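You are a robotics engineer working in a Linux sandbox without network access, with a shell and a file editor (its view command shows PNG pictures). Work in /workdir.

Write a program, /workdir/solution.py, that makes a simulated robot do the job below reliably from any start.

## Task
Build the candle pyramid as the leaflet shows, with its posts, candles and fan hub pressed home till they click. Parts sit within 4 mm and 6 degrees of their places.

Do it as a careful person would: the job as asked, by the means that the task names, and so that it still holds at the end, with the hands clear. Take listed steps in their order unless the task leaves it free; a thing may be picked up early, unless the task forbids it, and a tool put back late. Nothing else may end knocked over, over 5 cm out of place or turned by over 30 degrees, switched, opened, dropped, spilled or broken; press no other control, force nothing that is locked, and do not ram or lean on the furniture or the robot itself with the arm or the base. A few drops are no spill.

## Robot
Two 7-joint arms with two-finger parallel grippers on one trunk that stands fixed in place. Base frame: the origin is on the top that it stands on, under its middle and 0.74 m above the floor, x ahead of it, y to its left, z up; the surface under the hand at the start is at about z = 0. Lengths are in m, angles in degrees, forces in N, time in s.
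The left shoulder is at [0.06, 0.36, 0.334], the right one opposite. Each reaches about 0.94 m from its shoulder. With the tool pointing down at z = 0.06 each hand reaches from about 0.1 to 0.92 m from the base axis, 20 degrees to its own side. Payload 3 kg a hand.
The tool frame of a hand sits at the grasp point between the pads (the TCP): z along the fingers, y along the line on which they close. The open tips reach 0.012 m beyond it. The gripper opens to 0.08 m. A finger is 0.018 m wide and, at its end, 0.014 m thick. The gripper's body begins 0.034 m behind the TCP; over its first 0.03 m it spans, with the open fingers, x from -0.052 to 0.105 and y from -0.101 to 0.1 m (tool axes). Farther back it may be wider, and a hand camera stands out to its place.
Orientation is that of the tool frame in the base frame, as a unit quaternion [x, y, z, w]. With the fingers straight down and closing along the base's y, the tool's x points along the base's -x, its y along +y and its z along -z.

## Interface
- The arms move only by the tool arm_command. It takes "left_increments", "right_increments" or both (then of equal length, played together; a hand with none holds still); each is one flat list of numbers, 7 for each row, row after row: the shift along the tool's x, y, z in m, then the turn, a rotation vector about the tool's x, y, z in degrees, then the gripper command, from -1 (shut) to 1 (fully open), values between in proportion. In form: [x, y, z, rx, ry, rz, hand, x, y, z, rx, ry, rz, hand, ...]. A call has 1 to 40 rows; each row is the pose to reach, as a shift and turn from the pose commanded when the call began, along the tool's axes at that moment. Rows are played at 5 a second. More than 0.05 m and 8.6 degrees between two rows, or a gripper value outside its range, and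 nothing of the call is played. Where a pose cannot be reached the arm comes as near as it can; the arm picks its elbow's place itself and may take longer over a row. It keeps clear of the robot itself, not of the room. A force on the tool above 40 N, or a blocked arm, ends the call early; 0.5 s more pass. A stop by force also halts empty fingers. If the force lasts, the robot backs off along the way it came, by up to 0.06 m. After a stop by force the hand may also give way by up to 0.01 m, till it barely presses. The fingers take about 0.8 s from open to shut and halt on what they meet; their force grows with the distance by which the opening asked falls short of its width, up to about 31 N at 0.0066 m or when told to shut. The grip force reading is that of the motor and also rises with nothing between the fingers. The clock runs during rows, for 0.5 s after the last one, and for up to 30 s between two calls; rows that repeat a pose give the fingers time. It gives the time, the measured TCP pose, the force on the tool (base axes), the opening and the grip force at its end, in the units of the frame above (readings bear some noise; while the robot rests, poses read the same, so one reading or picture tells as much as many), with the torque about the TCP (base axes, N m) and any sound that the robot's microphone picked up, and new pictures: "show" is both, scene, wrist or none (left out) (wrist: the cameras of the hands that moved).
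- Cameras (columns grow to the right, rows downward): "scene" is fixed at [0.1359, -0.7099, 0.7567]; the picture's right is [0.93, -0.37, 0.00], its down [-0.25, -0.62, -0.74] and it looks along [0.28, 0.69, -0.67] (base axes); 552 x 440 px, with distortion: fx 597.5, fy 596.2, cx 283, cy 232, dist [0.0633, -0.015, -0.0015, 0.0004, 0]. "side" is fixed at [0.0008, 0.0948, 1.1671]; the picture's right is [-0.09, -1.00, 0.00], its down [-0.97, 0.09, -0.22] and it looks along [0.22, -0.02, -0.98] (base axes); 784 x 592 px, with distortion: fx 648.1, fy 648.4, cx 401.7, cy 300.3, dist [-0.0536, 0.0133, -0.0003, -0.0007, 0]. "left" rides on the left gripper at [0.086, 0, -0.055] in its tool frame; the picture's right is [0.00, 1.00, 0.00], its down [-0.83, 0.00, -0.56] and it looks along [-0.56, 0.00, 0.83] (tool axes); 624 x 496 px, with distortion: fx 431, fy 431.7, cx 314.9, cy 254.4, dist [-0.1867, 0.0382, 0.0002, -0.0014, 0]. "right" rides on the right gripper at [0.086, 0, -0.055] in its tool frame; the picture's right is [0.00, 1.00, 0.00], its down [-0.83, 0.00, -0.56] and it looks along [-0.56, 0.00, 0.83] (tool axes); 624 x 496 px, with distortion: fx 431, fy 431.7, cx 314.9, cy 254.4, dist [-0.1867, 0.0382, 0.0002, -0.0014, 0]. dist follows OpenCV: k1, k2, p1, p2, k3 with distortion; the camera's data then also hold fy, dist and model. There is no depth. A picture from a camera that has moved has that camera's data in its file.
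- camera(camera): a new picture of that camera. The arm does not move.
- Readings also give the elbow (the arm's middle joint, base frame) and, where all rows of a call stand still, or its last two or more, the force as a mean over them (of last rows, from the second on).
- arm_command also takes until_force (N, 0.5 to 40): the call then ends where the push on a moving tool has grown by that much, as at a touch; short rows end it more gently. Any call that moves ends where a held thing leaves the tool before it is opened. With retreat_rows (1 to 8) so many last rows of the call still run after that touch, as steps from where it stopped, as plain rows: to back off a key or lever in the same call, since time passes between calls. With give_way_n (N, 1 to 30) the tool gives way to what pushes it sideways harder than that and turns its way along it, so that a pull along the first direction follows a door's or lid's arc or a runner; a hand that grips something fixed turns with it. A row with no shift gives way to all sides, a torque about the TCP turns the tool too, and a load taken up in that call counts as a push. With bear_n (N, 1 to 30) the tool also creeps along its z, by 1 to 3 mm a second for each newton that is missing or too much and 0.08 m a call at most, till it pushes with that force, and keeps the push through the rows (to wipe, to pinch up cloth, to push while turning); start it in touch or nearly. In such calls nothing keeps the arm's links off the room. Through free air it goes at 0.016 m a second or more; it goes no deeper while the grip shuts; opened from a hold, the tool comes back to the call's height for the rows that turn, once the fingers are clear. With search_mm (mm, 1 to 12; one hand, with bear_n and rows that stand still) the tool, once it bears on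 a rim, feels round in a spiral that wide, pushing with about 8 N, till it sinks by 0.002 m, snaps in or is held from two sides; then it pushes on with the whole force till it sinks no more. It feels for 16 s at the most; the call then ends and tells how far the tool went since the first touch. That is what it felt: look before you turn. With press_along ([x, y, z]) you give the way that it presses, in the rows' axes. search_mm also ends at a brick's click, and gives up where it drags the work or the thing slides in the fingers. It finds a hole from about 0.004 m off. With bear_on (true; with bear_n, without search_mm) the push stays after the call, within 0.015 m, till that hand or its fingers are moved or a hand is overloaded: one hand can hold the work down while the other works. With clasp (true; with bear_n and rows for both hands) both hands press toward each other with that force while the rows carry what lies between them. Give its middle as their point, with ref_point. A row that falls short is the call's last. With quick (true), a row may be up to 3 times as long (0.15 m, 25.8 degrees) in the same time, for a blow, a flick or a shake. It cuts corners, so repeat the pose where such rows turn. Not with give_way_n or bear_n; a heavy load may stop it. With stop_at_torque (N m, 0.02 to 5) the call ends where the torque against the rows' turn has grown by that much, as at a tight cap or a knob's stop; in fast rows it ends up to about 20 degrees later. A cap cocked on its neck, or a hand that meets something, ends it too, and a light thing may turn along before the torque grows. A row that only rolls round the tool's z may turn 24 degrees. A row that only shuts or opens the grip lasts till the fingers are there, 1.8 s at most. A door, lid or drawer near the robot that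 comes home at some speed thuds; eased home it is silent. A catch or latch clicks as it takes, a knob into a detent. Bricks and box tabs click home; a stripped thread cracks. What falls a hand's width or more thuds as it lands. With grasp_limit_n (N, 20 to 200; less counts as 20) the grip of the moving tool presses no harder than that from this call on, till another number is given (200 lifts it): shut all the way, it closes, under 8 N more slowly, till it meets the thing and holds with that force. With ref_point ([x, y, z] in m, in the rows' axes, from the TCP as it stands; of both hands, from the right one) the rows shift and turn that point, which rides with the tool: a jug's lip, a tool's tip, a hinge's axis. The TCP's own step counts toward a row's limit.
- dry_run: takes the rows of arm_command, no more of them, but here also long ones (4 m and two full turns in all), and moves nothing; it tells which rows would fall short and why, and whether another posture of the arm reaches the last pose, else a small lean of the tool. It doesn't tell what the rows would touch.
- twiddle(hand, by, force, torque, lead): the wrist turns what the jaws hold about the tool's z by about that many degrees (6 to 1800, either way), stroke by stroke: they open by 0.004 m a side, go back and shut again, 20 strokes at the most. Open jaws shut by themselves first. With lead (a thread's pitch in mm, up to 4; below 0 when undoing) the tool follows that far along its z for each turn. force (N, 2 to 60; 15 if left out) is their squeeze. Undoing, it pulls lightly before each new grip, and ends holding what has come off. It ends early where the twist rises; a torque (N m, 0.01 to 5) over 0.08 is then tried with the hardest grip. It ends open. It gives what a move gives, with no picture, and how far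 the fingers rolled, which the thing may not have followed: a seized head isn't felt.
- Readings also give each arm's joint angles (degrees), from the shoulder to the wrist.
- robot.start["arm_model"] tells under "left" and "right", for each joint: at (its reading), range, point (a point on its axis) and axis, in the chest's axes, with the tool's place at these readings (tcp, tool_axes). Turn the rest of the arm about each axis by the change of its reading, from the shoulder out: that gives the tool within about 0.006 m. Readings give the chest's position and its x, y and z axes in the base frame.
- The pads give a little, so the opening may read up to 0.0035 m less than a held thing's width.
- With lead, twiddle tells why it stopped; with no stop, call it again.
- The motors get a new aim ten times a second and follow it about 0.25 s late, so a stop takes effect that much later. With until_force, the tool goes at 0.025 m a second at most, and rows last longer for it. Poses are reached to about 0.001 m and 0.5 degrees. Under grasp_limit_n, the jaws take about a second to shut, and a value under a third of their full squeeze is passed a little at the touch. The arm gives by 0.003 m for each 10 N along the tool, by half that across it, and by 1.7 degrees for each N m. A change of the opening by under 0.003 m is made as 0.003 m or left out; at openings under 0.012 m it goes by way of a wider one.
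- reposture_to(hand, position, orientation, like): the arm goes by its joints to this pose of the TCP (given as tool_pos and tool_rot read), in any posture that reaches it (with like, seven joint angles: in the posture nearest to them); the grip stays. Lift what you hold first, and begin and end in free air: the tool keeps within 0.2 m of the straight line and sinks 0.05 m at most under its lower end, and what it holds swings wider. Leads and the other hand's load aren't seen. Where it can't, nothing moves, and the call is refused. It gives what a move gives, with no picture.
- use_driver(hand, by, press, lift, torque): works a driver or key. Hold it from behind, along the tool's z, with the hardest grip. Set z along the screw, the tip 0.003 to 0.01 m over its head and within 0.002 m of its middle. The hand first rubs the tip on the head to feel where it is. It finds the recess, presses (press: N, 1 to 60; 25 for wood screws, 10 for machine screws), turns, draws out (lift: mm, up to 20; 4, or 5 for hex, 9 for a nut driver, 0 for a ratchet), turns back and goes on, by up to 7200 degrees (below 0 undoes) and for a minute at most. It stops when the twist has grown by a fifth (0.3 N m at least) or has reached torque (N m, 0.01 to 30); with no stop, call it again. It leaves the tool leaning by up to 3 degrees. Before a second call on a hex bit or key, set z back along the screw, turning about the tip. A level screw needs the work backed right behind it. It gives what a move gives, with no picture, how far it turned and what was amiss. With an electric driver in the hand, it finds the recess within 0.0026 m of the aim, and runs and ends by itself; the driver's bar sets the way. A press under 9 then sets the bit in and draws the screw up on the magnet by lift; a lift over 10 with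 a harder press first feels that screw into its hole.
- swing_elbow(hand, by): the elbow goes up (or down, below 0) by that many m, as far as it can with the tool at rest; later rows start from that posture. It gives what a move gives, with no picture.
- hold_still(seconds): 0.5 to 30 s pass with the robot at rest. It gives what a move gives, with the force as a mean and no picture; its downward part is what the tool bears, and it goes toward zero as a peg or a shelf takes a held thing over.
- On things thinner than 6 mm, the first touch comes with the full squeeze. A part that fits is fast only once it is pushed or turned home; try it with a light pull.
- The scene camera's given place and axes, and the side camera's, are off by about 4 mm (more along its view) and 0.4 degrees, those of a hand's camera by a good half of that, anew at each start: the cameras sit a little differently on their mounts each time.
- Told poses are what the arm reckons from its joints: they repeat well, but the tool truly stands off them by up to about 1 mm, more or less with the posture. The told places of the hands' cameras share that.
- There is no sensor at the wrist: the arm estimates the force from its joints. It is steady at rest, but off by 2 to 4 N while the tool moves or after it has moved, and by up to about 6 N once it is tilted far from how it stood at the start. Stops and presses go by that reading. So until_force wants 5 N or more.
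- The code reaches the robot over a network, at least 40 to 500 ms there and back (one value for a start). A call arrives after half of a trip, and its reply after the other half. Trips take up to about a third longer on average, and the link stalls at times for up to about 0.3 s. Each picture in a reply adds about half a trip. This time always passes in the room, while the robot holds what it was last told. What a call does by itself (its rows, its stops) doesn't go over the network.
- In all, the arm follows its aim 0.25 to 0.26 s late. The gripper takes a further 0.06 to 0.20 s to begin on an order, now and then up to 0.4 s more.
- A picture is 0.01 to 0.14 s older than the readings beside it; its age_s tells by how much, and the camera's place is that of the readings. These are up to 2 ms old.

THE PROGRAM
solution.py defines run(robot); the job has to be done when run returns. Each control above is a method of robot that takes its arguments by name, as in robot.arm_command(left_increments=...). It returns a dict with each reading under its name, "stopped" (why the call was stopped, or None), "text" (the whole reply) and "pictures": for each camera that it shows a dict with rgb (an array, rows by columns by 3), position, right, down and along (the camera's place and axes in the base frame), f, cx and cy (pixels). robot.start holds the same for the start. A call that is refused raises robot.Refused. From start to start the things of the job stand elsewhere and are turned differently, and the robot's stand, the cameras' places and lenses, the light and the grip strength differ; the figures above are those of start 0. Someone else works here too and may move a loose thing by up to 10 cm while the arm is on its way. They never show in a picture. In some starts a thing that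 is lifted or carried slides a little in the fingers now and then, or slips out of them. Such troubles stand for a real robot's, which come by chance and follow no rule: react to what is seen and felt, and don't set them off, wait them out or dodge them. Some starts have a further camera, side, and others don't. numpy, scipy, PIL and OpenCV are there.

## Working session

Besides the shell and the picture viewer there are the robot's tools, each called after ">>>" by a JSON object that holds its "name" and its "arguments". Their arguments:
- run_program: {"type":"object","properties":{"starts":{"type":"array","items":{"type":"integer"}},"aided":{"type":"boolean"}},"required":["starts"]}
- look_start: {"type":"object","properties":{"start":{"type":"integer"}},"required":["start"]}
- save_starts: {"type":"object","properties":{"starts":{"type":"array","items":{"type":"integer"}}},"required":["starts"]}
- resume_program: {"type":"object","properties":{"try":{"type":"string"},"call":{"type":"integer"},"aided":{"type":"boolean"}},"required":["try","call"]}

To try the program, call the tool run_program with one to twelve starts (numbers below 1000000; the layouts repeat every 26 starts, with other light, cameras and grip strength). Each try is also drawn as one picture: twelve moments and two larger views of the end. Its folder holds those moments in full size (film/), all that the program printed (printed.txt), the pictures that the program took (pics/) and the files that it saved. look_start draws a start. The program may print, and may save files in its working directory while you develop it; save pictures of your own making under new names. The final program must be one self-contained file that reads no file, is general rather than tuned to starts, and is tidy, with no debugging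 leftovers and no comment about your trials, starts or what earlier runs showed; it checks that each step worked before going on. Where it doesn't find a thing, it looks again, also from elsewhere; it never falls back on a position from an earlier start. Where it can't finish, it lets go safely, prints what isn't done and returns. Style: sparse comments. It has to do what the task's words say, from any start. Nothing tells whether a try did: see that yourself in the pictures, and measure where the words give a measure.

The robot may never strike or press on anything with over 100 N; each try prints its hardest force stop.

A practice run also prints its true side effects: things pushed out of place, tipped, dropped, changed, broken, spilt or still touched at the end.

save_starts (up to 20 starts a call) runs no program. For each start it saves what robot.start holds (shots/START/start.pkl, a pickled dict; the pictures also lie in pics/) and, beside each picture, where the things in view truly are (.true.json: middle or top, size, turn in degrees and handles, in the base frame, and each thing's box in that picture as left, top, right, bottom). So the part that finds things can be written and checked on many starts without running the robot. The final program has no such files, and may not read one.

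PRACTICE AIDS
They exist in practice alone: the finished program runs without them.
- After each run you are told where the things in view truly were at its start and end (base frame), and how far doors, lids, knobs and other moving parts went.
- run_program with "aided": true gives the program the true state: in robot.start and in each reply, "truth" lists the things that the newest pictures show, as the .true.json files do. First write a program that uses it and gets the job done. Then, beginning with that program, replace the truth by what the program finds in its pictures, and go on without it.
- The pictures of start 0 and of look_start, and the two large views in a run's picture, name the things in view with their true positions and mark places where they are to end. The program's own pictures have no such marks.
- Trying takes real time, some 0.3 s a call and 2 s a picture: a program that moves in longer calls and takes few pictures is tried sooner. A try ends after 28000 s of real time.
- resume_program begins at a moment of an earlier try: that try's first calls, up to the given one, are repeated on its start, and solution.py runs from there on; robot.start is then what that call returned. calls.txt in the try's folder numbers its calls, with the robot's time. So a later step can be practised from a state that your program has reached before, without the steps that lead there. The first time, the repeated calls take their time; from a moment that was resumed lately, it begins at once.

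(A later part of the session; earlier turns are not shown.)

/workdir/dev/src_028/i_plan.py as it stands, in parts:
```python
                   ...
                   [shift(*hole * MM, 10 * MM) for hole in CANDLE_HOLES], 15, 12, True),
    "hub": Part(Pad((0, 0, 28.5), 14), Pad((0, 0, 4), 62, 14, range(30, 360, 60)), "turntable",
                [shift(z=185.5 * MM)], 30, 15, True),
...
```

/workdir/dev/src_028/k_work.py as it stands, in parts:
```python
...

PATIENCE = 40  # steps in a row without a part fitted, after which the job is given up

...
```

```bash
cd /workdir && cat src/c_vision.py src/d_search.py src/h_survey.py | head -380
```

```text
# ---------------------------------------------------------------- pictures

MOUNT = rigid(np.c_[(0, 1, 0), unit((-0.8269, 0, -0.5623)), unit((-0.5623, 0, 0.8269))], (0.0857, 0, -0.0543))


@dataclass
class Lens:
    """What is learnt about one camera: how it sits on its mount and how it renders the table's colour."""
    offset: np.ndarray = field(default_factory=lambda: np.eye(4))
    table: np.ndarray = None

    def learn_table(self, shots):
        tones = np.vstack([shot.tones[:360:4, ::4].reshape(-1, 3) for shot in shots])
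        tones = tones[tones[:, 0] > np.percentile(tones[:, 0], 30)]
        counts, a, b = np.histogram2d(*tones[:, 1:].T, 100, [(-0.3, 0.5), (-0.2, 0.6)])
        i, j = np.unravel_index(ndimage.gaussian_filter(counts, (2, 4)).argmax(), counts.shape)
        self.table = np.median(tones[norm(tones[:, 1:] - (a[i], b[j])) < 0.05], axis=0).astype(np.float32)


class Shot:
    def __init__(self, picture, lens):
        self.rgb, self.lens = picture["rgb"], lens
        axes = np.c_[picture["right"], picture["down"], picture["along"]]
        self.told = rigid(Rotation.from_matrix(axes).as_matrix(), picture["position"])
        self.tool = self.told @ inv(MOUNT)
        self.focal = np.array([picture["f"], picture.get("fy", picture["f"])])
        self.centre = np.array([picture["cx"], picture["cy"]])
        self.dist = np.array(picture.get("dist", np.zeros(5)), float)
        self.size = np.array(self.rgb.shape[1::-1])
        self.blockers, self.balls = [], np.zeros((0, 4))

    @property
    def pose(self):
        return self.told @ self.lens.offset

    @property
    def eye(self):
        return self.pose[:3, 3]

    def project(self, points):
        pose = self.pose
        local = (points - pose[:3, 3]) @ pose[:3, :3]
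        depth = np.maximum(local[..., 2], 1e-4)
        x, y = np.clip(local[..., 0] / depth, -2, 2), np.clip(local[..., 1] / depth, -2, 2)
        k1, k2, p1, p2, k3 = self.dist
        r2 = x * x + y * y
        gain = 1 + r2 * (k1 + r2 * (k2 + r2 * k3))
        return self.centre + self.focal * np.stack([x * gain + 2 * p1 * x * y + p2 * (r2 + 2 * x * x),
                                                    y * gain + p1 * (r2 + 2 * y * y) + 2 * p2 * x * y], -1)

    def frames(self, pixels, margin=3):
        return ((pixels > margin) & (pixels < self.size - 1 - margin)).all(-1)

    @property
    def tones(self):
        """Log brightness and the two log colour ratios, which shading leaves alone."""
        r, g, b = cv2.split(np.log(cv2.GaussianBlur(self.rgb.astype(np.float32), (0, 0), 0.7) + 12))
        return np.dstack([(r + 2 * g + b) / 4, r - g, g - b])

    @cached_property
    def signal(self):
        """Colour channels scaled to their grain, in which edges are looked for."""
        r, g, b = cv2.split(cv2.GaussianBlur(self.rgb.astype(np.float32), (0, 0), 0.6))
        channels = np.dstack([(r + 2 * g + b) / 4, r - g, (r + g) / 2 - b])
        grain = np.median(np.abs(channels[2:] - channels[:-2]), axis=(0, 1))
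        return channels / np.hypot(grain, (1.5, 0.7, 0.9)).astype(np.float32)

    @cached_property
    def paints(self):
        """For each pixel, how likely it shows each of the paints."""
        light, a, b = cv2.split(self.tones - self.lens.table)
        odds = np.dstack([(1 + (((a - a0) / da) ** 2 + ((b - b0) / db) ** 2) / 6) ** -4
                          for a0, b0, da, db in COLOURS.values()])
        odds[..., PAINTS.index("white")] *= light > -0.6
        odds /= odds.sum(-1, keepdims=True) + 0.02
        return np.dstack([odds, np.clip(-2 * light - 1.2, 0, 1), np.ones_like(light)]).astype(np.float16)

    def open_view(self, blockers):
        """A mask of the pixels that show neither the robot nor any of the given shapes."""
        mask = np.ones(self.rgb.shape[:2], np.float32)
        solids = [apply(pose, hull) for shape, pose in [*blockers, *self.blockers] for hull in shape.hulls]
        round_ = unit(np.random.default_rng(0).normal(size=(80, 3)))
        for points in solids + [ball[:3] + 1.1 * ball[3] * round_ for ball in self.balls]:
            points = points[unit(points - self.eye) @ self.pose[:3, 2] > 0.3]
            if len(points) > 2:
                cv2.fillConvexPoly(mask, cv2.convexHull(self.project(points).round().astype(np.int32)), 0)
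        return cv2.erode(mask, np.ones((3, 3)), borderValue=0)


def sample(image, pixels):
    image, pixels = np.asarray(image, np.float32), np.asarray(pixels, np.float32)
    return cv2.remap(image, pixels[..., 0], pixels[..., 1], cv2.INTER_LINEAR, borderMode=cv2.BORDER_REPLICATE)


def shaded(balls, eye, points):
    """Which lines of sight from the eye to the points pass through one of the balls."""
    rays, centres = points - eye, balls[:, :3] - eye
    share = np.clip(rays @ centres.T / dot(rays, rays)[:, None], 0, 1)
    return (norm(share[..., None] * rays[:, None] - centres) < balls[:, 3]).any(1)


def value_at(image, pixels, layers):
    column, row = np.moveaxis(np.clip(pixels.round().astype(int), 0, np.array(image.shape[1::-1]) - 1), -1, 0)
    return image[row, column, layers]


# ---------------------------------------------------------------- fitting shapes to edges

def outline(shape, pose, shot, blockers):
    """Points of the shape's edges that the shot should show, with their pixels, normals, weights and paints."""
    points, tangents, first, second, paints = shape.edges
    eye = apply(inv(pose), shot.eye)
    front_a, front_b = (((eye - points) * normals).sum(1) > 0 for normals in (first, second))
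    bend = (first * second).sum(1)
    rim = (front_a != front_b) & (front_a | (bend > -0.99))
    keep = np.flatnonzero(rim | (front_a & front_b & (bend < 0.3)))
    placed = apply(pose, points[keep])
    keep = keep[shot.frames(shot.project(placed)) & ~shaded(shot.balls, shot.eye, placed)]
    outward = unit(first[keep] + second[keep])
    clear = np.where(bend[keep, None] < -0.99, 2.2 * first[keep], 0.3 * outward) * MM
    seen = ~shape.hides(eye, points[keep] + clear, -0.05 * MM)
    keep, outward = keep[seen], outward[seen]
    for other, where in [*blockers, *shot.blockers]:
        seen = ~other.hides(apply(inv(where), shot.eye), apply(inv(where) @ pose, points[keep]), 0.6 * MM)
        keep, outward = keep[seen], outward[seen]
    pixels, ahead, beside = (shot.project(apply(pose, points[keep] + step))
                             for step in (0, tangents[keep], outward * 0.2 * MM))
    normals = unit(ahead - pixels)[:, ::-1] * (1, -1)
    normals *= np.where(((beside - pixels) * normals).sum(1) < 0, -1, 1)[:, None]
    weights = np.minimum(norm(ahead - pixels) / 3, 1) * np.where(rim[keep], 1, 0.4)
    return apply(pose, points[keep]), pixels, normals, weights, paints[keep]


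class Scan:
    """Edge strength along the normals of a shape's outline, and how the outline moves with the shape."""

    def __init__(self, shape, pose, shots, frame, reach, blockers=()):
        self.step = 0.5 if reach <= 8 else 1.0
        self.offsets = np.arange(-reach, reach + self.step / 2, self.step)
        parts = [self.along_normals(shot, frame, *outline(shape, pose, shot, blockers)) for shot in shots]
        self.owner = np.concatenate([np.full(len(part[0]), k) for k, part in enumerate(parts)])
        self.weights, self.slope, self.support, self.motion, self.lens_motion = map(np.concatenate, zip(*parts))

    def along_normals(self, shot, frame, points, pixels, normals, weights, paints):
        if not len(points):
            return weights, *np.zeros((2, 0, len(self.offsets))), *np.zeros((2, 0, 6))
        lines = pixels[:, None] + normals[:, None] * self.offsets[:, None]
        across, along = normals[:, None], normals[:, None, ::-1] * (1, -1)
        change = sum(sample(shot.signal, lines + k * along + across * 0.75)
                     - sample(shot.signal, lines + k * along - across * 0.75) for k in (-1.5, 0, 1.5)) / 3
        drift = sample(shot.signal, lines + along * 1.5) - sample(shot.signal, lines - along * 1.5)
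        slope = norm(change)
        support = slope ** 2 / (slope ** 2 + 2 * norm(drift) ** 2 + 16)
        support *= (slope / (ndimage.maximum_filter1d(slope, int(4 / self.step) + 1) + 1e-6)) ** 2
        support *= 0.3 + 0.7 * value_at(shot.paints, lines - across * 2, paints[:, None])
        gradient = np.stack([((shot.project(points + 1e-4 * axis) - pixels) * normals).sum(1) / 1e-4
                             for axis in np.eye(3)], 1)
        own, lens = (np.c_[gradient @ f[:3, :3], np.cross(points - f[:3, 3], gradient) @ f[:3, :3]]
                     for f in (frame, shot.pose))
        return weights, slope, support, own, -lens

    def search(self, start, spread):
        """The best twist within the spread, by sampling ever more narrowly round the best samples."""
        rng = np.random.default_rng(0)
        rows = rng.permutation(len(self.weights))[:350]
        motion, weights = self.motion[rows] * spread / self.step, self.weights[rows] / self.weights[rows].sum()
        samples = rng.normal(size=(1500, 6)) * rng.uniform(0.2, 1.3, (1500, 1))
        for blur in np.geomspace(len(self.offsets) / 14, 1.0, 6):
            support = np.pad(ndimage.gaussian_filter1d(self.support[rows], blur), ((0, 0), (1, 1)))
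            columns = np.clip((samples @ motion.T + support.shape[1] / 2).astype(int), 0, support.shape[1] - 1)
            score = support[np.arange(len(rows)), columns] @ weights
            score *= np.exp(-0.006 * ((samples + start / spread) ** 2).sum(1))
            best = samples[np.argsort(-score)[:40]]
            a, b, c = rng.integers(0, 40, (3, 700))
            samples = np.r_[best, best[a // 2] + rng.uniform(0.1, 0.8, (700, 1)) * (best[b] - best[c])]
        return best[0] * spread

    def matches(self, expected, width):
        """For each normal, the offset of the likeliest edge near the expected one, and its support."""
        left, middle, right = self.slope[:, :-2], self.slope[:, 1:-1], self.slope[:, 2:]
        peak = (middle > left) & (middle >= right)
        offsets = self.offsets[1:-1] + peak * self.step * (left - right) / (2 * (left - 2 * middle + right) - 1e-9)
        score = peak * self.support[:, 1:-1] * np.exp(-0.5 * ((offsets - expected[:, None]) / width) ** 2)
        pick = np.arange(len(score)), score.argmax(1)
        return offsets[pick], score[pick]

    def solve(self, motion, start, spread, widths):
        twist = np.zeros(len(spread))
        for width in widths:
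            offsets, support = self.matches(motion @ twist, width)
            weighted = motion.T * (self.weights * support * 0.5)
            twist = np.linalg.solve(weighted @ motion + np.diag(spread ** -2.0),
                                    weighted @ offsets - start / spread ** 2)
        return twist


@dataclass
class Fit:
    pose: np.ndarray
    quality: float = 0.0
    per_shot: tuple = (0.0,)
    evidence: float = 0.0  # grows with the length of the outline that is found


def leeway(xy, z, tilt, yaw):
    """Standard deviations, given in millimetres and degrees, as a twist."""
    return np.r_[np.array([xy, xy, z]) * MM, np.radians([tilt, tilt, yaw])]


def fit(shape, pose, shots, spread, frame=None, reaches=(24, 8), blockers=()):
    """Refines a pose, known to the spread in the frame's axes, until the shape's edges lie on the pictures'."""
    if frame is None:
        frame = shift(*apply(pose, shape.middle))
    twist, moved = np.zeros(6), pose
    if not shots:
        return Fit(pose)
    for reach in (*reaches, 4, 3):
        scan = Scan(shape, moved, shots, frame @ shift(*twist[:3]), reach, blockers)
        if scan.weights.sum() < 8:
            return Fit(pose, 0.0, (0.0,) * len(shots))
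        if reach > 4:
            step = scan.search(twist, spread * min(1, reach / reaches[0]))
        else:
            step = scan.solve(scan.motion, twist, spread, (2, 1.5, 1, 1) if reach == 4 else (1, 0.8, 0.8))
        twist = twist + step
        moved = frame @ from_twist(twist) @ inv(frame) @ pose
    support = scan.matches(scan.motion @ step, 1.2)[1] * scan.weights
    per_shot = [support[scan.owner == k].sum() / max(scan.weights[scan.owner == k].sum(), 8) for k in range(len(shots))]
    return Fit(moved, support.sum() / scan.weights.sum(), tuple(per_shot), support.sum() - 0.25 * scan.weights.sum())


def calibrate(lens, base, shots, blockers=()):
    """Finds the camera's true seat on its mount from several views of the base; returns the base's fit."""
    shape = SHAPES["base"]
    seen = [fit(shape, base, [shot], leeway(5, 4, 0.5, 2), blockers=blockers) for shot in shots]
    good = [(shot, inv(shot.pose) @ found.pose) for shot, found in zip(shots, seen) if found.quality > 0.35]
    if len(good) < 3:
        return Fit(base)
    spread = np.r_[leeway(20, 0.4, 0.03, 10), leeway(3, 3, 0.3, 0.3)]
    shots, before, rows, gaps = [shot for shot, _ in good], lens.offset, [], []
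    for shot, relative in good:
        turned = shot.pose[:3, :3]
        rows.append(np.c_[np.eye(3), -turned] / MM)
        gaps.append(((shot.pose @ relative)[:3, 3] - base[:3, 3]) / MM)
    rough = np.linalg.lstsq(np.vstack([*rows, np.diag(1 / spread[[0, 1, 2, 6, 7, 8]])]),
                            np.r_[np.concatenate(gaps), np.zeros(6)], rcond=None)[0]
    lens.offset = before @ shift(*rough[3:])
    pose = rigid(righted(good[0][0].pose @ good[0][1])[:3, :3], base[:3, 3] + rough[:3])
    for reach, widths in ((8, (4, 3, 2)), (4, (2, 1.5, 1)), (3, (1, 0.8, 0.8))):
        frame = shift(*pose[:3, 3])
        scan = Scan(shape, pose, shots, frame, reach, blockers)
        start = np.r_[0, 0, pose[2, 3], np.cross(UP, pose[:3, 2]), to_twist(lens.offset)]
        step = scan.solve(np.c_[scan.motion, scan.lens_motion], start, spread, widths)
        pose, lens.offset = frame @ from_twist(step[:6]) @ inv(frame) @ pose, lens.offset @ from_twist(step[6:])
    return fit(shape, pose, shots, leeway(1, 0.1, 0.01, 1), reaches=(), blockers=blockers)


# ---------------------------------------------------------------- searching the table

def resting(kind, pitch=0.0, roll=0.0, yaw=0.0):
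    pose = turn("y", pitch) @ turn("x", roll) @ turn("z", yaw)
    return shift(z=-apply(pose, SHAPES[kind].corners)[:, 2].min()) @ pose


# the ways in which each thing can lie on the table, with the turn after which it looks the same again
RESTS = {
    "leaflet": [(turn("z", yaw), 90) for yaw in (45, 135, 225, 315)],
    "base": [(np.eye(4), 120)], "rack": [(np.eye(4), 180)], "holder": [(np.eye(4), 180)],
    "turntable": [(np.eye(4), 120)] + [(resting("turntable", pitch, 0, yaw), 360)
                                       for pitch in (27.8, 103.4) for yaw in (0, 30, 60, 90)],
    "bridge": [(np.eye(4), 120), (resting("bridge", 180), 120)],
    "hub": [(np.eye(4), 60), (resting("hub", 90), 360), (resting("hub", 129.7), 360)],
    "post": [(resting("post", 90), 360)], "candle": [(resting("candle", 90), 360), (np.eye(4), 1)],
    "vane": [(resting("vane", 10.8, -30), 360)],
}
# turns after which a thing looks nearly the same
TWINS = {"vane": [shift(z=0.016) @ turn("x", 180)], "post": [shift(z=0.149) @ turn("x", 180)],
         "candle": [shift(z=0.073) @ turn("x", 180)], "bridge": [shift(z=0.022) @ turn("y", 180)],
         "base": [turn("z", 120), turn("z", 240)], "rack": [shift(y=0.05) @ turn("z", 180)], "holder": [turn("z", 180)]}


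class Chart:
    """The paints that several pictures agree on, in level layers over the table, with known things left out."""

    def __init__(self, shots, blockers, cell):
        self.shots, self.cell, self.layers = shots, cell, {}
        self.masks = [shot.open_view(blockers) for shot in shots]
        spots = np.array([shot.eye - shot.pose[:3, 2] * shot.eye[2] / min(shot.pose[2, 2], -0.4) for shot in shots])
        low, high = np.maximum(spots[:, :2].min(0) - 0.36, (-0.1, -1.2)), spots[:, :2].max(0) + 0.36
        self.grid = np.stack(np.meshgrid(*map(np.arange, low, high, (cell, cell)), [0.0], indexing="ij"), -1)[:, :, 0]

    def layer(self, height, paint):
        index = round(height / self.cell / 2.5)
        if (index, paint) not in self.layers:
            total, count = 0.03, 0.1
            for shot, mask in zip(self.shots, self.masks):
                pixels = shot.project(self.grid + UP * index * self.cell * 2.5)
                seen = sample(mask, pixels)
                total, count = total + seen * sample(shot.paints[..., paint], pixels), count + seen
            self.layers[index, paint] = np.pad(total / count, 60, constant_values=0.3)
        return self.layers[index, paint]

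    def probes(self, shape, pose):
        """Points that should show a paint of the shape and points round it that should not, with their weights."""
        rng, rows = np.random.default_rng(0), np.c_[apply(pose, shape.painted[:, :3]), shape.painted[:, 3]]
        inside = rows[:90]
        outside = rng.choice(rows, 4000) + np.c_[3 * self.cell * unit(rng.normal(size=(4000, 2))), np.zeros((4000, 2))]
        outside = outside[cKDTree(rows[:, :2]).query(outside[:, :2])[0] > 1.7 * self.cell][:60]
        return np.r_[level(inside, 1 / len(inside)), level(outside, -1 / len(outside))]

    def guesses(self, kind, rests, least):
        """Poses at which the colours suggest such a thing, the likeliest first."""
        shape, (rows, columns), found = SHAPES[kind], self.grid.shape[:2], []
        for rest, period in rests:
            rest = shift(*-apply(rest, shape.middle)[:2] * (kind != "bridge")) @ rest
            probes = self.probes(shape, rest)
            maps = [self.layer(z, int(paint)) for _, _, z, paint, _ in probes]
            best, best_yaw = np.full((2, rows, columns), -1, np.float32)
            for yaw in np.arange(0, period, np.clip(np.degrees(1.6 * self.cell / norm(probes[:, :2]).max()), 3, 10)):
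                score = np.zeros((rows, columns), np.float32)
                steps = (apply(turn("z", yaw), probes[:, :3])[:, :2] / self.cell).round().astype(int) + 60
                for values, (i, j), weight in zip(maps, steps, probes[:, 4]):
                    cv2.scaleAdd(values[i:i + rows, j:j + columns], weight, score, score)
                best_yaw[score > best], best = yaw, np.maximum(score, best)
            for i, j in np.argwhere((best == ndimage.maximum_filter(best, 9)) & (best > least)):
                found.append((best[i, j], shift(*self.grid[i, j]) @ turn("z", best_yaw[i, j]) @ rest))
        return sorted(found, key=lambda guess: -guess[0])


def oddities(shot, paints, known):
    """For each pixel and each of the paints, how far it shows there without any known thing accounting for it."""
    slope = sum(dot(change, change) for change in np.gradient(shot.signal, axis=(0, 1)))
    edges = (slope / (slope + 8)) ** 2
    for shape, pose in known:
        for pixel in outline(shape, pose, shot, [])[1].round().astype(int):
            cv2.circle(edges, pixel.tolist(), 5, 0, -1)
    busy = np.clip(5 * cv2.GaussianBlur(edges, (0, 0), 4) - 0.15, 0, 1)
    free = np.dstack([shot.open_view([pair for pair in known if paint in pair[0].painted[:, 3] or pair[0].radius > 0.2])
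                      for paint in paints])
    odd = shot.paints[..., paints] * np.maximum(free, 0.8 * busy[..., None])
    return np.maximum(odd, 0.2 * (1 - shot.open_view(known))[..., None])


def stray_guesses(shape, shots, known, spot):
    """Poses near a spot, however tilted or raised, in which a thing would account for odd patches of its paints."""
    rng, points = np.random.default_rng(0), shape.painted[:70, :3] - shape.middle
    paints, layers = np.unique(shape.painted[:70, 3].astype(int), return_inverse=True)
    maps = [ndimage.gaussian_filter(oddities(shot, paints, known), (1.5, 1.5, 0)) for shot in shots]

    def seen(places, layer):
        return np.mean([value_at(odd, shot.project(places), layer) for shot, odd in zip(shots, maps)], axis=0)

    def merit(poses):
        places = points @ poses[..., :3, :3].swapaxes(-1, -2) + poses[..., None, :3, 3]
        return (seen(places, layers) ** 2 * (places[..., 2] > -0.003)).mean(-1)

    def jolts(count, size):
        motions = np.tile(np.eye(4), (count, 1, 1))
        motions[:, :3, :3] = Rotation.from_rotvec(rng.normal(0, size / shape.radius, (count, 3))).as_matrix()
        motions[:, :3, 3] = rng.normal(0, 0.6 * size, (count, 3))
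        return motions

    seeds = np.c_[spot[:2] + rng.uniform(-0.3, 0.3, (600000, 2)), 0.25 * rng.random(600000) ** 2]
    seeds = seeds[np.argsort(-np.max([seen(seeds, layer) for layer in range(len(paints))], axis=0))[:500]]
    poses = jolts(20000, 1.0)
    poses[:, :3, 3] = rng.choice(seeds, len(poses)) - times(poses[:, :3, :3], rng.choice(points, len(poses)))
    poses = poses[np.argsort(-merit(poses))[:100]]
    for size in np.geomspace(0.012, 0.002, 25):
        options = np.concatenate([poses[:, None], poses[:, None] @ jolts(24, size)], axis=1)
        poses = options[np.arange(len(poses)), merit(options).argmax(1)]
    found = []
    for pose in poses[np.argsort(-merit(poses))[:(merit(poses) > 0.15).sum()]]:
        if not any(np.less(apart(pose, other), (0.008, 25)).all() for other in found):
            found.append(pose)
    return [pose @ shift(*-shape.middle) for pose in found]


# ---------------------------------------------------------------- finding the parts
```

```bash
cd /workdir && cat src/h_survey.py
```

```text
# ---------------------------------------------------------------- finding the parts

WANTED = {"base": 1, "leaflet": 1, "rack": 1, "holder": 1, "turntable": 1, "bridge": 1, "hub": 1,
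          "post": 3, "candle": 3, "vane": 6}
KIT_SPREAD = 0.66
SURVEYS = [[(0.58, 0.45), (0.3, 0.42), (0.27, 0.08), (0.62, 0.12)],
           [(0.45, 0.25), (0.45, 0.62), (0.2, 0.78), (0.6, 0.85), (0.78, 0.3), (0.45, 0.0)]]


def showing(shots, point, count=4):
    """The shots that have the best view of a point."""
    def merit(shot):
        pixel = shot.project(point)
        return -norm(pixel - shot.size * (0.5, 0.42)) - 1000 * shaded(shot.balls, shot.eye, point[None])[0]
    return sorted((shot for shot in shots if shot.frames(shot.project(point), -40)), key=merit)[-count:]


def leanings(pose):
    """Poses of a part that stands loosely in a hole: upright, and leaning every way."""
    leans = [(0, 0)] + [(way, tilt) for tilt in (7, 15) for way in range(0, 360, 450 // tilt)]
    return [pose @ shift(z=0.006) @ turn("ZYZ", (way, tilt, -way)) @ shift(z=-0.006) for way, tilt in leans]


def stored_poses(room, kind):
    """The poses in which the rack or the holder keeps things of a kind, each with that seat."""
    store, slots = STORES[kind] if kind in ("post", "candle", "vane") else (None, [])
    return [(seat.pose @ slot @ turn("y", 2 * (kind == "vane")), seat) for seat in room.all(store) for slot in slots]


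def plausible(room, kind, pose):
    """Whether a thing in this pose would be near enough to the base to belong to the kit, and clear of the others."""
    points, base = apply(pose, SHAPES[kind].skin[::7]), room.the("base")
    if base and norm(points.mean(0) - base.middle) > KIT_SPREAD:
        return False
    others = cKDTree(np.vstack([thing.skin for thing in room.things]))
    return np.isfinite(others.query(points, distance_upper_bound=0.004)[0]).mean() < 0.3


def candle_share(rack, shots):
    """How much red shows where the rack holds its candles; its outline alone is the same both ways round."""
    candles = apply(rack, [slot[:3, 3] + UP * z for slot in STORES["candle"][1] for z in (0.025, 0.04, 0.055)])
    return np.mean([value_at(shot.paints, shot.project(candles), PAINTS.index("red")) for shot in shots])


def sightings(room, kind, shots, chart):
    """Poses and seats of things of a kind that the pictures show and the room doesn't know, the surest first."""
    shape, blockers, found = SHAPES[kind], room.blockers(None), []
    spread = {"leaflet": leeway(20, 2, 0.3, 5), "vane": leeway(5, 5, 6, 5), "turntable": leeway(4, 2, 2, 8)}.get(
        kind, leeway(4, 0.5, 0.2, 4))
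    for pose, seat in stored_poses(room, kind):
        views = showing(shots, apply(pose, shape.middle))
        for k, start in enumerate(leanings(pose) if kind != "vane" and plausible(room, kind, pose) else [pose]):
            result = fit(shape, start, views, leeway(1.2, 0.4, 3 if k else 0.5, 0.7), pose, (12, 6)[k == 0:], blockers)
            if result.quality > (0.12 + 0.15 * (k > 0) if kind == "post" else 0.36):
                found.append((result.quality + 0.25, result.pose if k else pose, seat))
            if result.quality > (0.27 if kind == "post" else 0.5):
                break
    guesses = chart.guesses(kind, RESTS[kind], 0.25) if len(found) < WANTED[kind] or room.floor == 0 else []
    for score, pose in guesses[:(9 if kind == "leaflet" else 2) + 2 * WANTED[kind]]:
        views = shots if kind == "leaflet" else showing(shots, apply(pose, shape.middle))
        result = fit(shape, pose, views, spread, reaches=(60, 20, 8) if kind == "leaflet" else (14, 6), blockers=blockers)
        if result.quality > {"leaflet": 0.28, "candle": 0.45}.get(kind, 0.36):
            for option in [result.pose] + [result.pose @ shift(0, 0.05) @ turn("z", 180)] * (kind == "rack"):
                score = candle_share(option, views) if kind == "rack" else score
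                found.append((result.quality + 0.3 * score, option, None))
    found.sort(key=lambda entry: -entry[0])
    return ((pose, seat) for _, pose, seat in found if plausible(room, kind, pose))


def search_all(room, shots):
    for kinds in (["base"], ["leaflet"], ["turntable", "bridge", "hub"], ["rack", "holder"], ["candle", "post", "vane"]):
        kinds = [kind for kind in kinds if len(room.all(kind)) < WANTED[kind]]
        if kinds and shots:
            chart = Chart(shots, room.blockers(None), (10 if kinds == ["leaflet"] else 4) * MM)
            for kind in kinds:
                count = WANTED[kind] - len(room.all(kind))
                for pose, seat in itertools.islice(sightings(room, kind, shots, chart), count):
                    room.things.append(Thing(kind, pose, seat))


def missing(room):
    return [kind for kind, count in WANTED.items() if len(room.all(kind)) < count]


def calibrate_on_base(arm, base, distance, count):
    for _ in range(count):
        shot = arm.look_at(base[:3, 3], distance, slants=(15, 30), unlike=arm.base_views[-3:], rolled=True,
                           thing=arm.room.the("base"))
        arm.base_views += [shot] if shot else []
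    return calibrate(arm.lens, base, arm.base_views, arm.room.blockers(arm.room.the("base")))


def fence_off(room, shots):
    """Walls off all that is neither bare table nor close to the kit or to the arms' feet."""
    grid = np.stack(np.meshgrid(np.arange(-0.2, 1.15, 0.007), np.arange(-1.3, 1.3, 0.007), [0.0]), -1)[:, :, 0]
    bare = np.zeros(grid.shape[:2], bool)
    for shot in shots:
        table = shot.paints[..., [PAINTS.index("table"), PAINTS.index("shade")]].sum(-1) * shot.open_view([])
        bare |= ndimage.uniform_filter(sample(table, shot.project(grid)), 3) > 0.6
    footprints = cKDTree(np.vstack([thing.skin[::5, :2] for thing in room.things]))
    free = bare | np.isfinite(footprints.query(grid[..., :2], distance_upper_bound=0.12)[0])
    for arm in room.arms:
        free |= norm(grid[..., :2] - arm.chain.points[1, :2]) < 0.25
    unknown = ndimage.binary_opening(~free, np.ones((9, 9)))
    rim = grid[unknown & ~ndimage.binary_erosion(unknown, border_value=1)]
    lid = grid[::6, ::6][unknown[::6, ::6]] + UP * TALLEST
    room.fence = np.vstack([lid] + [rim[k % 3::3] + UP * z for k, z in enumerate(np.linspace(0, TALLEST, 19))])
    room.floor, room.bare = 0.0, grid[::6, ::6][ndimage.binary_erosion(bare, iterations=2)[::6, ::6]]


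def survey(room):
    """Looks over the table with both hand cameras, calibrates them on the base and finds all things."""
    shots, base = [], None
    for arm in room.arms:
        arm.rise_to(max(0.42, arm.aim[2, 3]), speed=0.24)
    for targets in SURVEYS:
        for arm in room.arms:
            arm.other.park()
            views = [shot for x, y in targets if (shot := arm.look_at((x, y * arm.side, 0), 0.5, slants=(0, 12, 24)))]
            if views and arm.lens.table is None:
                arm.lens.learn_table(views)
            shots += views
        if base is None:
            base = next((pose for _, pose in Chart(shots, [], 4 * MM).guesses("base", RESTS["base"], 0.4)), None)
            for arm in room.arms[::-1] if base is not None else []:
                arm.other.park()
                arm.base_views = showing([shot for shot in shots if shot.lens is arm.lens], base[:3, 3], 2)
                known = len(arm.base_views)
                calibrate_on_base(arm, base, 0.47, 4 - known)
                shots += arm.base_views[known:]
        if base is not None:
            search_all(room, shots)
        if not missing(room):
            break
    base = room.the("base")
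    if not base:
        raise Setback("the base is nowhere to be seen")
    fence_off(room, shots)
    for arm in room.arms:
        arm.other.park()
        base.pose, arm.base_views = calibrate_on_base(arm, base.pose, 0.24, 4).pose, []
    for kind in PARTS:
        room.things += [Thing(kind, shift(z=-1) @ base.pose, lost=True) for _ in range(WANTED[kind] - len(room.all(kind)))]
```

```bash
cd /workdir && sed -i 's/Pad((0, 0, 28.5), 14)/Pad((0, 0, 30), 14)/' src/i_plan.py && sed -i 's/^PATIENCE = 40 /PATIENCE = 50 /' src/k_work.py && diff -r src dev/src_028; python build.py dev/hooks.py && python dev/lint.py
```

```text
diff -r src/i_plan.py dev/src_028/i_plan.py
35c35
<     "hub": Part(Pad((0, 0, 30), 14), Pad((0, 0, 4), 62, 14, range(30, 360, 60)), "turntable",
---
>     "hub": Part(Pad((0, 0, 28.5), 14), Pad((0, 0, 4), 62, 14, range(30, 360, 60)), "turntable",
diff -r src/k_work.py dev/src_028/k_work.py
219c219
< PATIENCE = 50  # steps in a row without a part fitted, after which the job is given up
---
> PATIENCE = 40  # steps in a row without a part fitted, after which the job is given up
unused ['_NAMES', 'traceback'] long []
```

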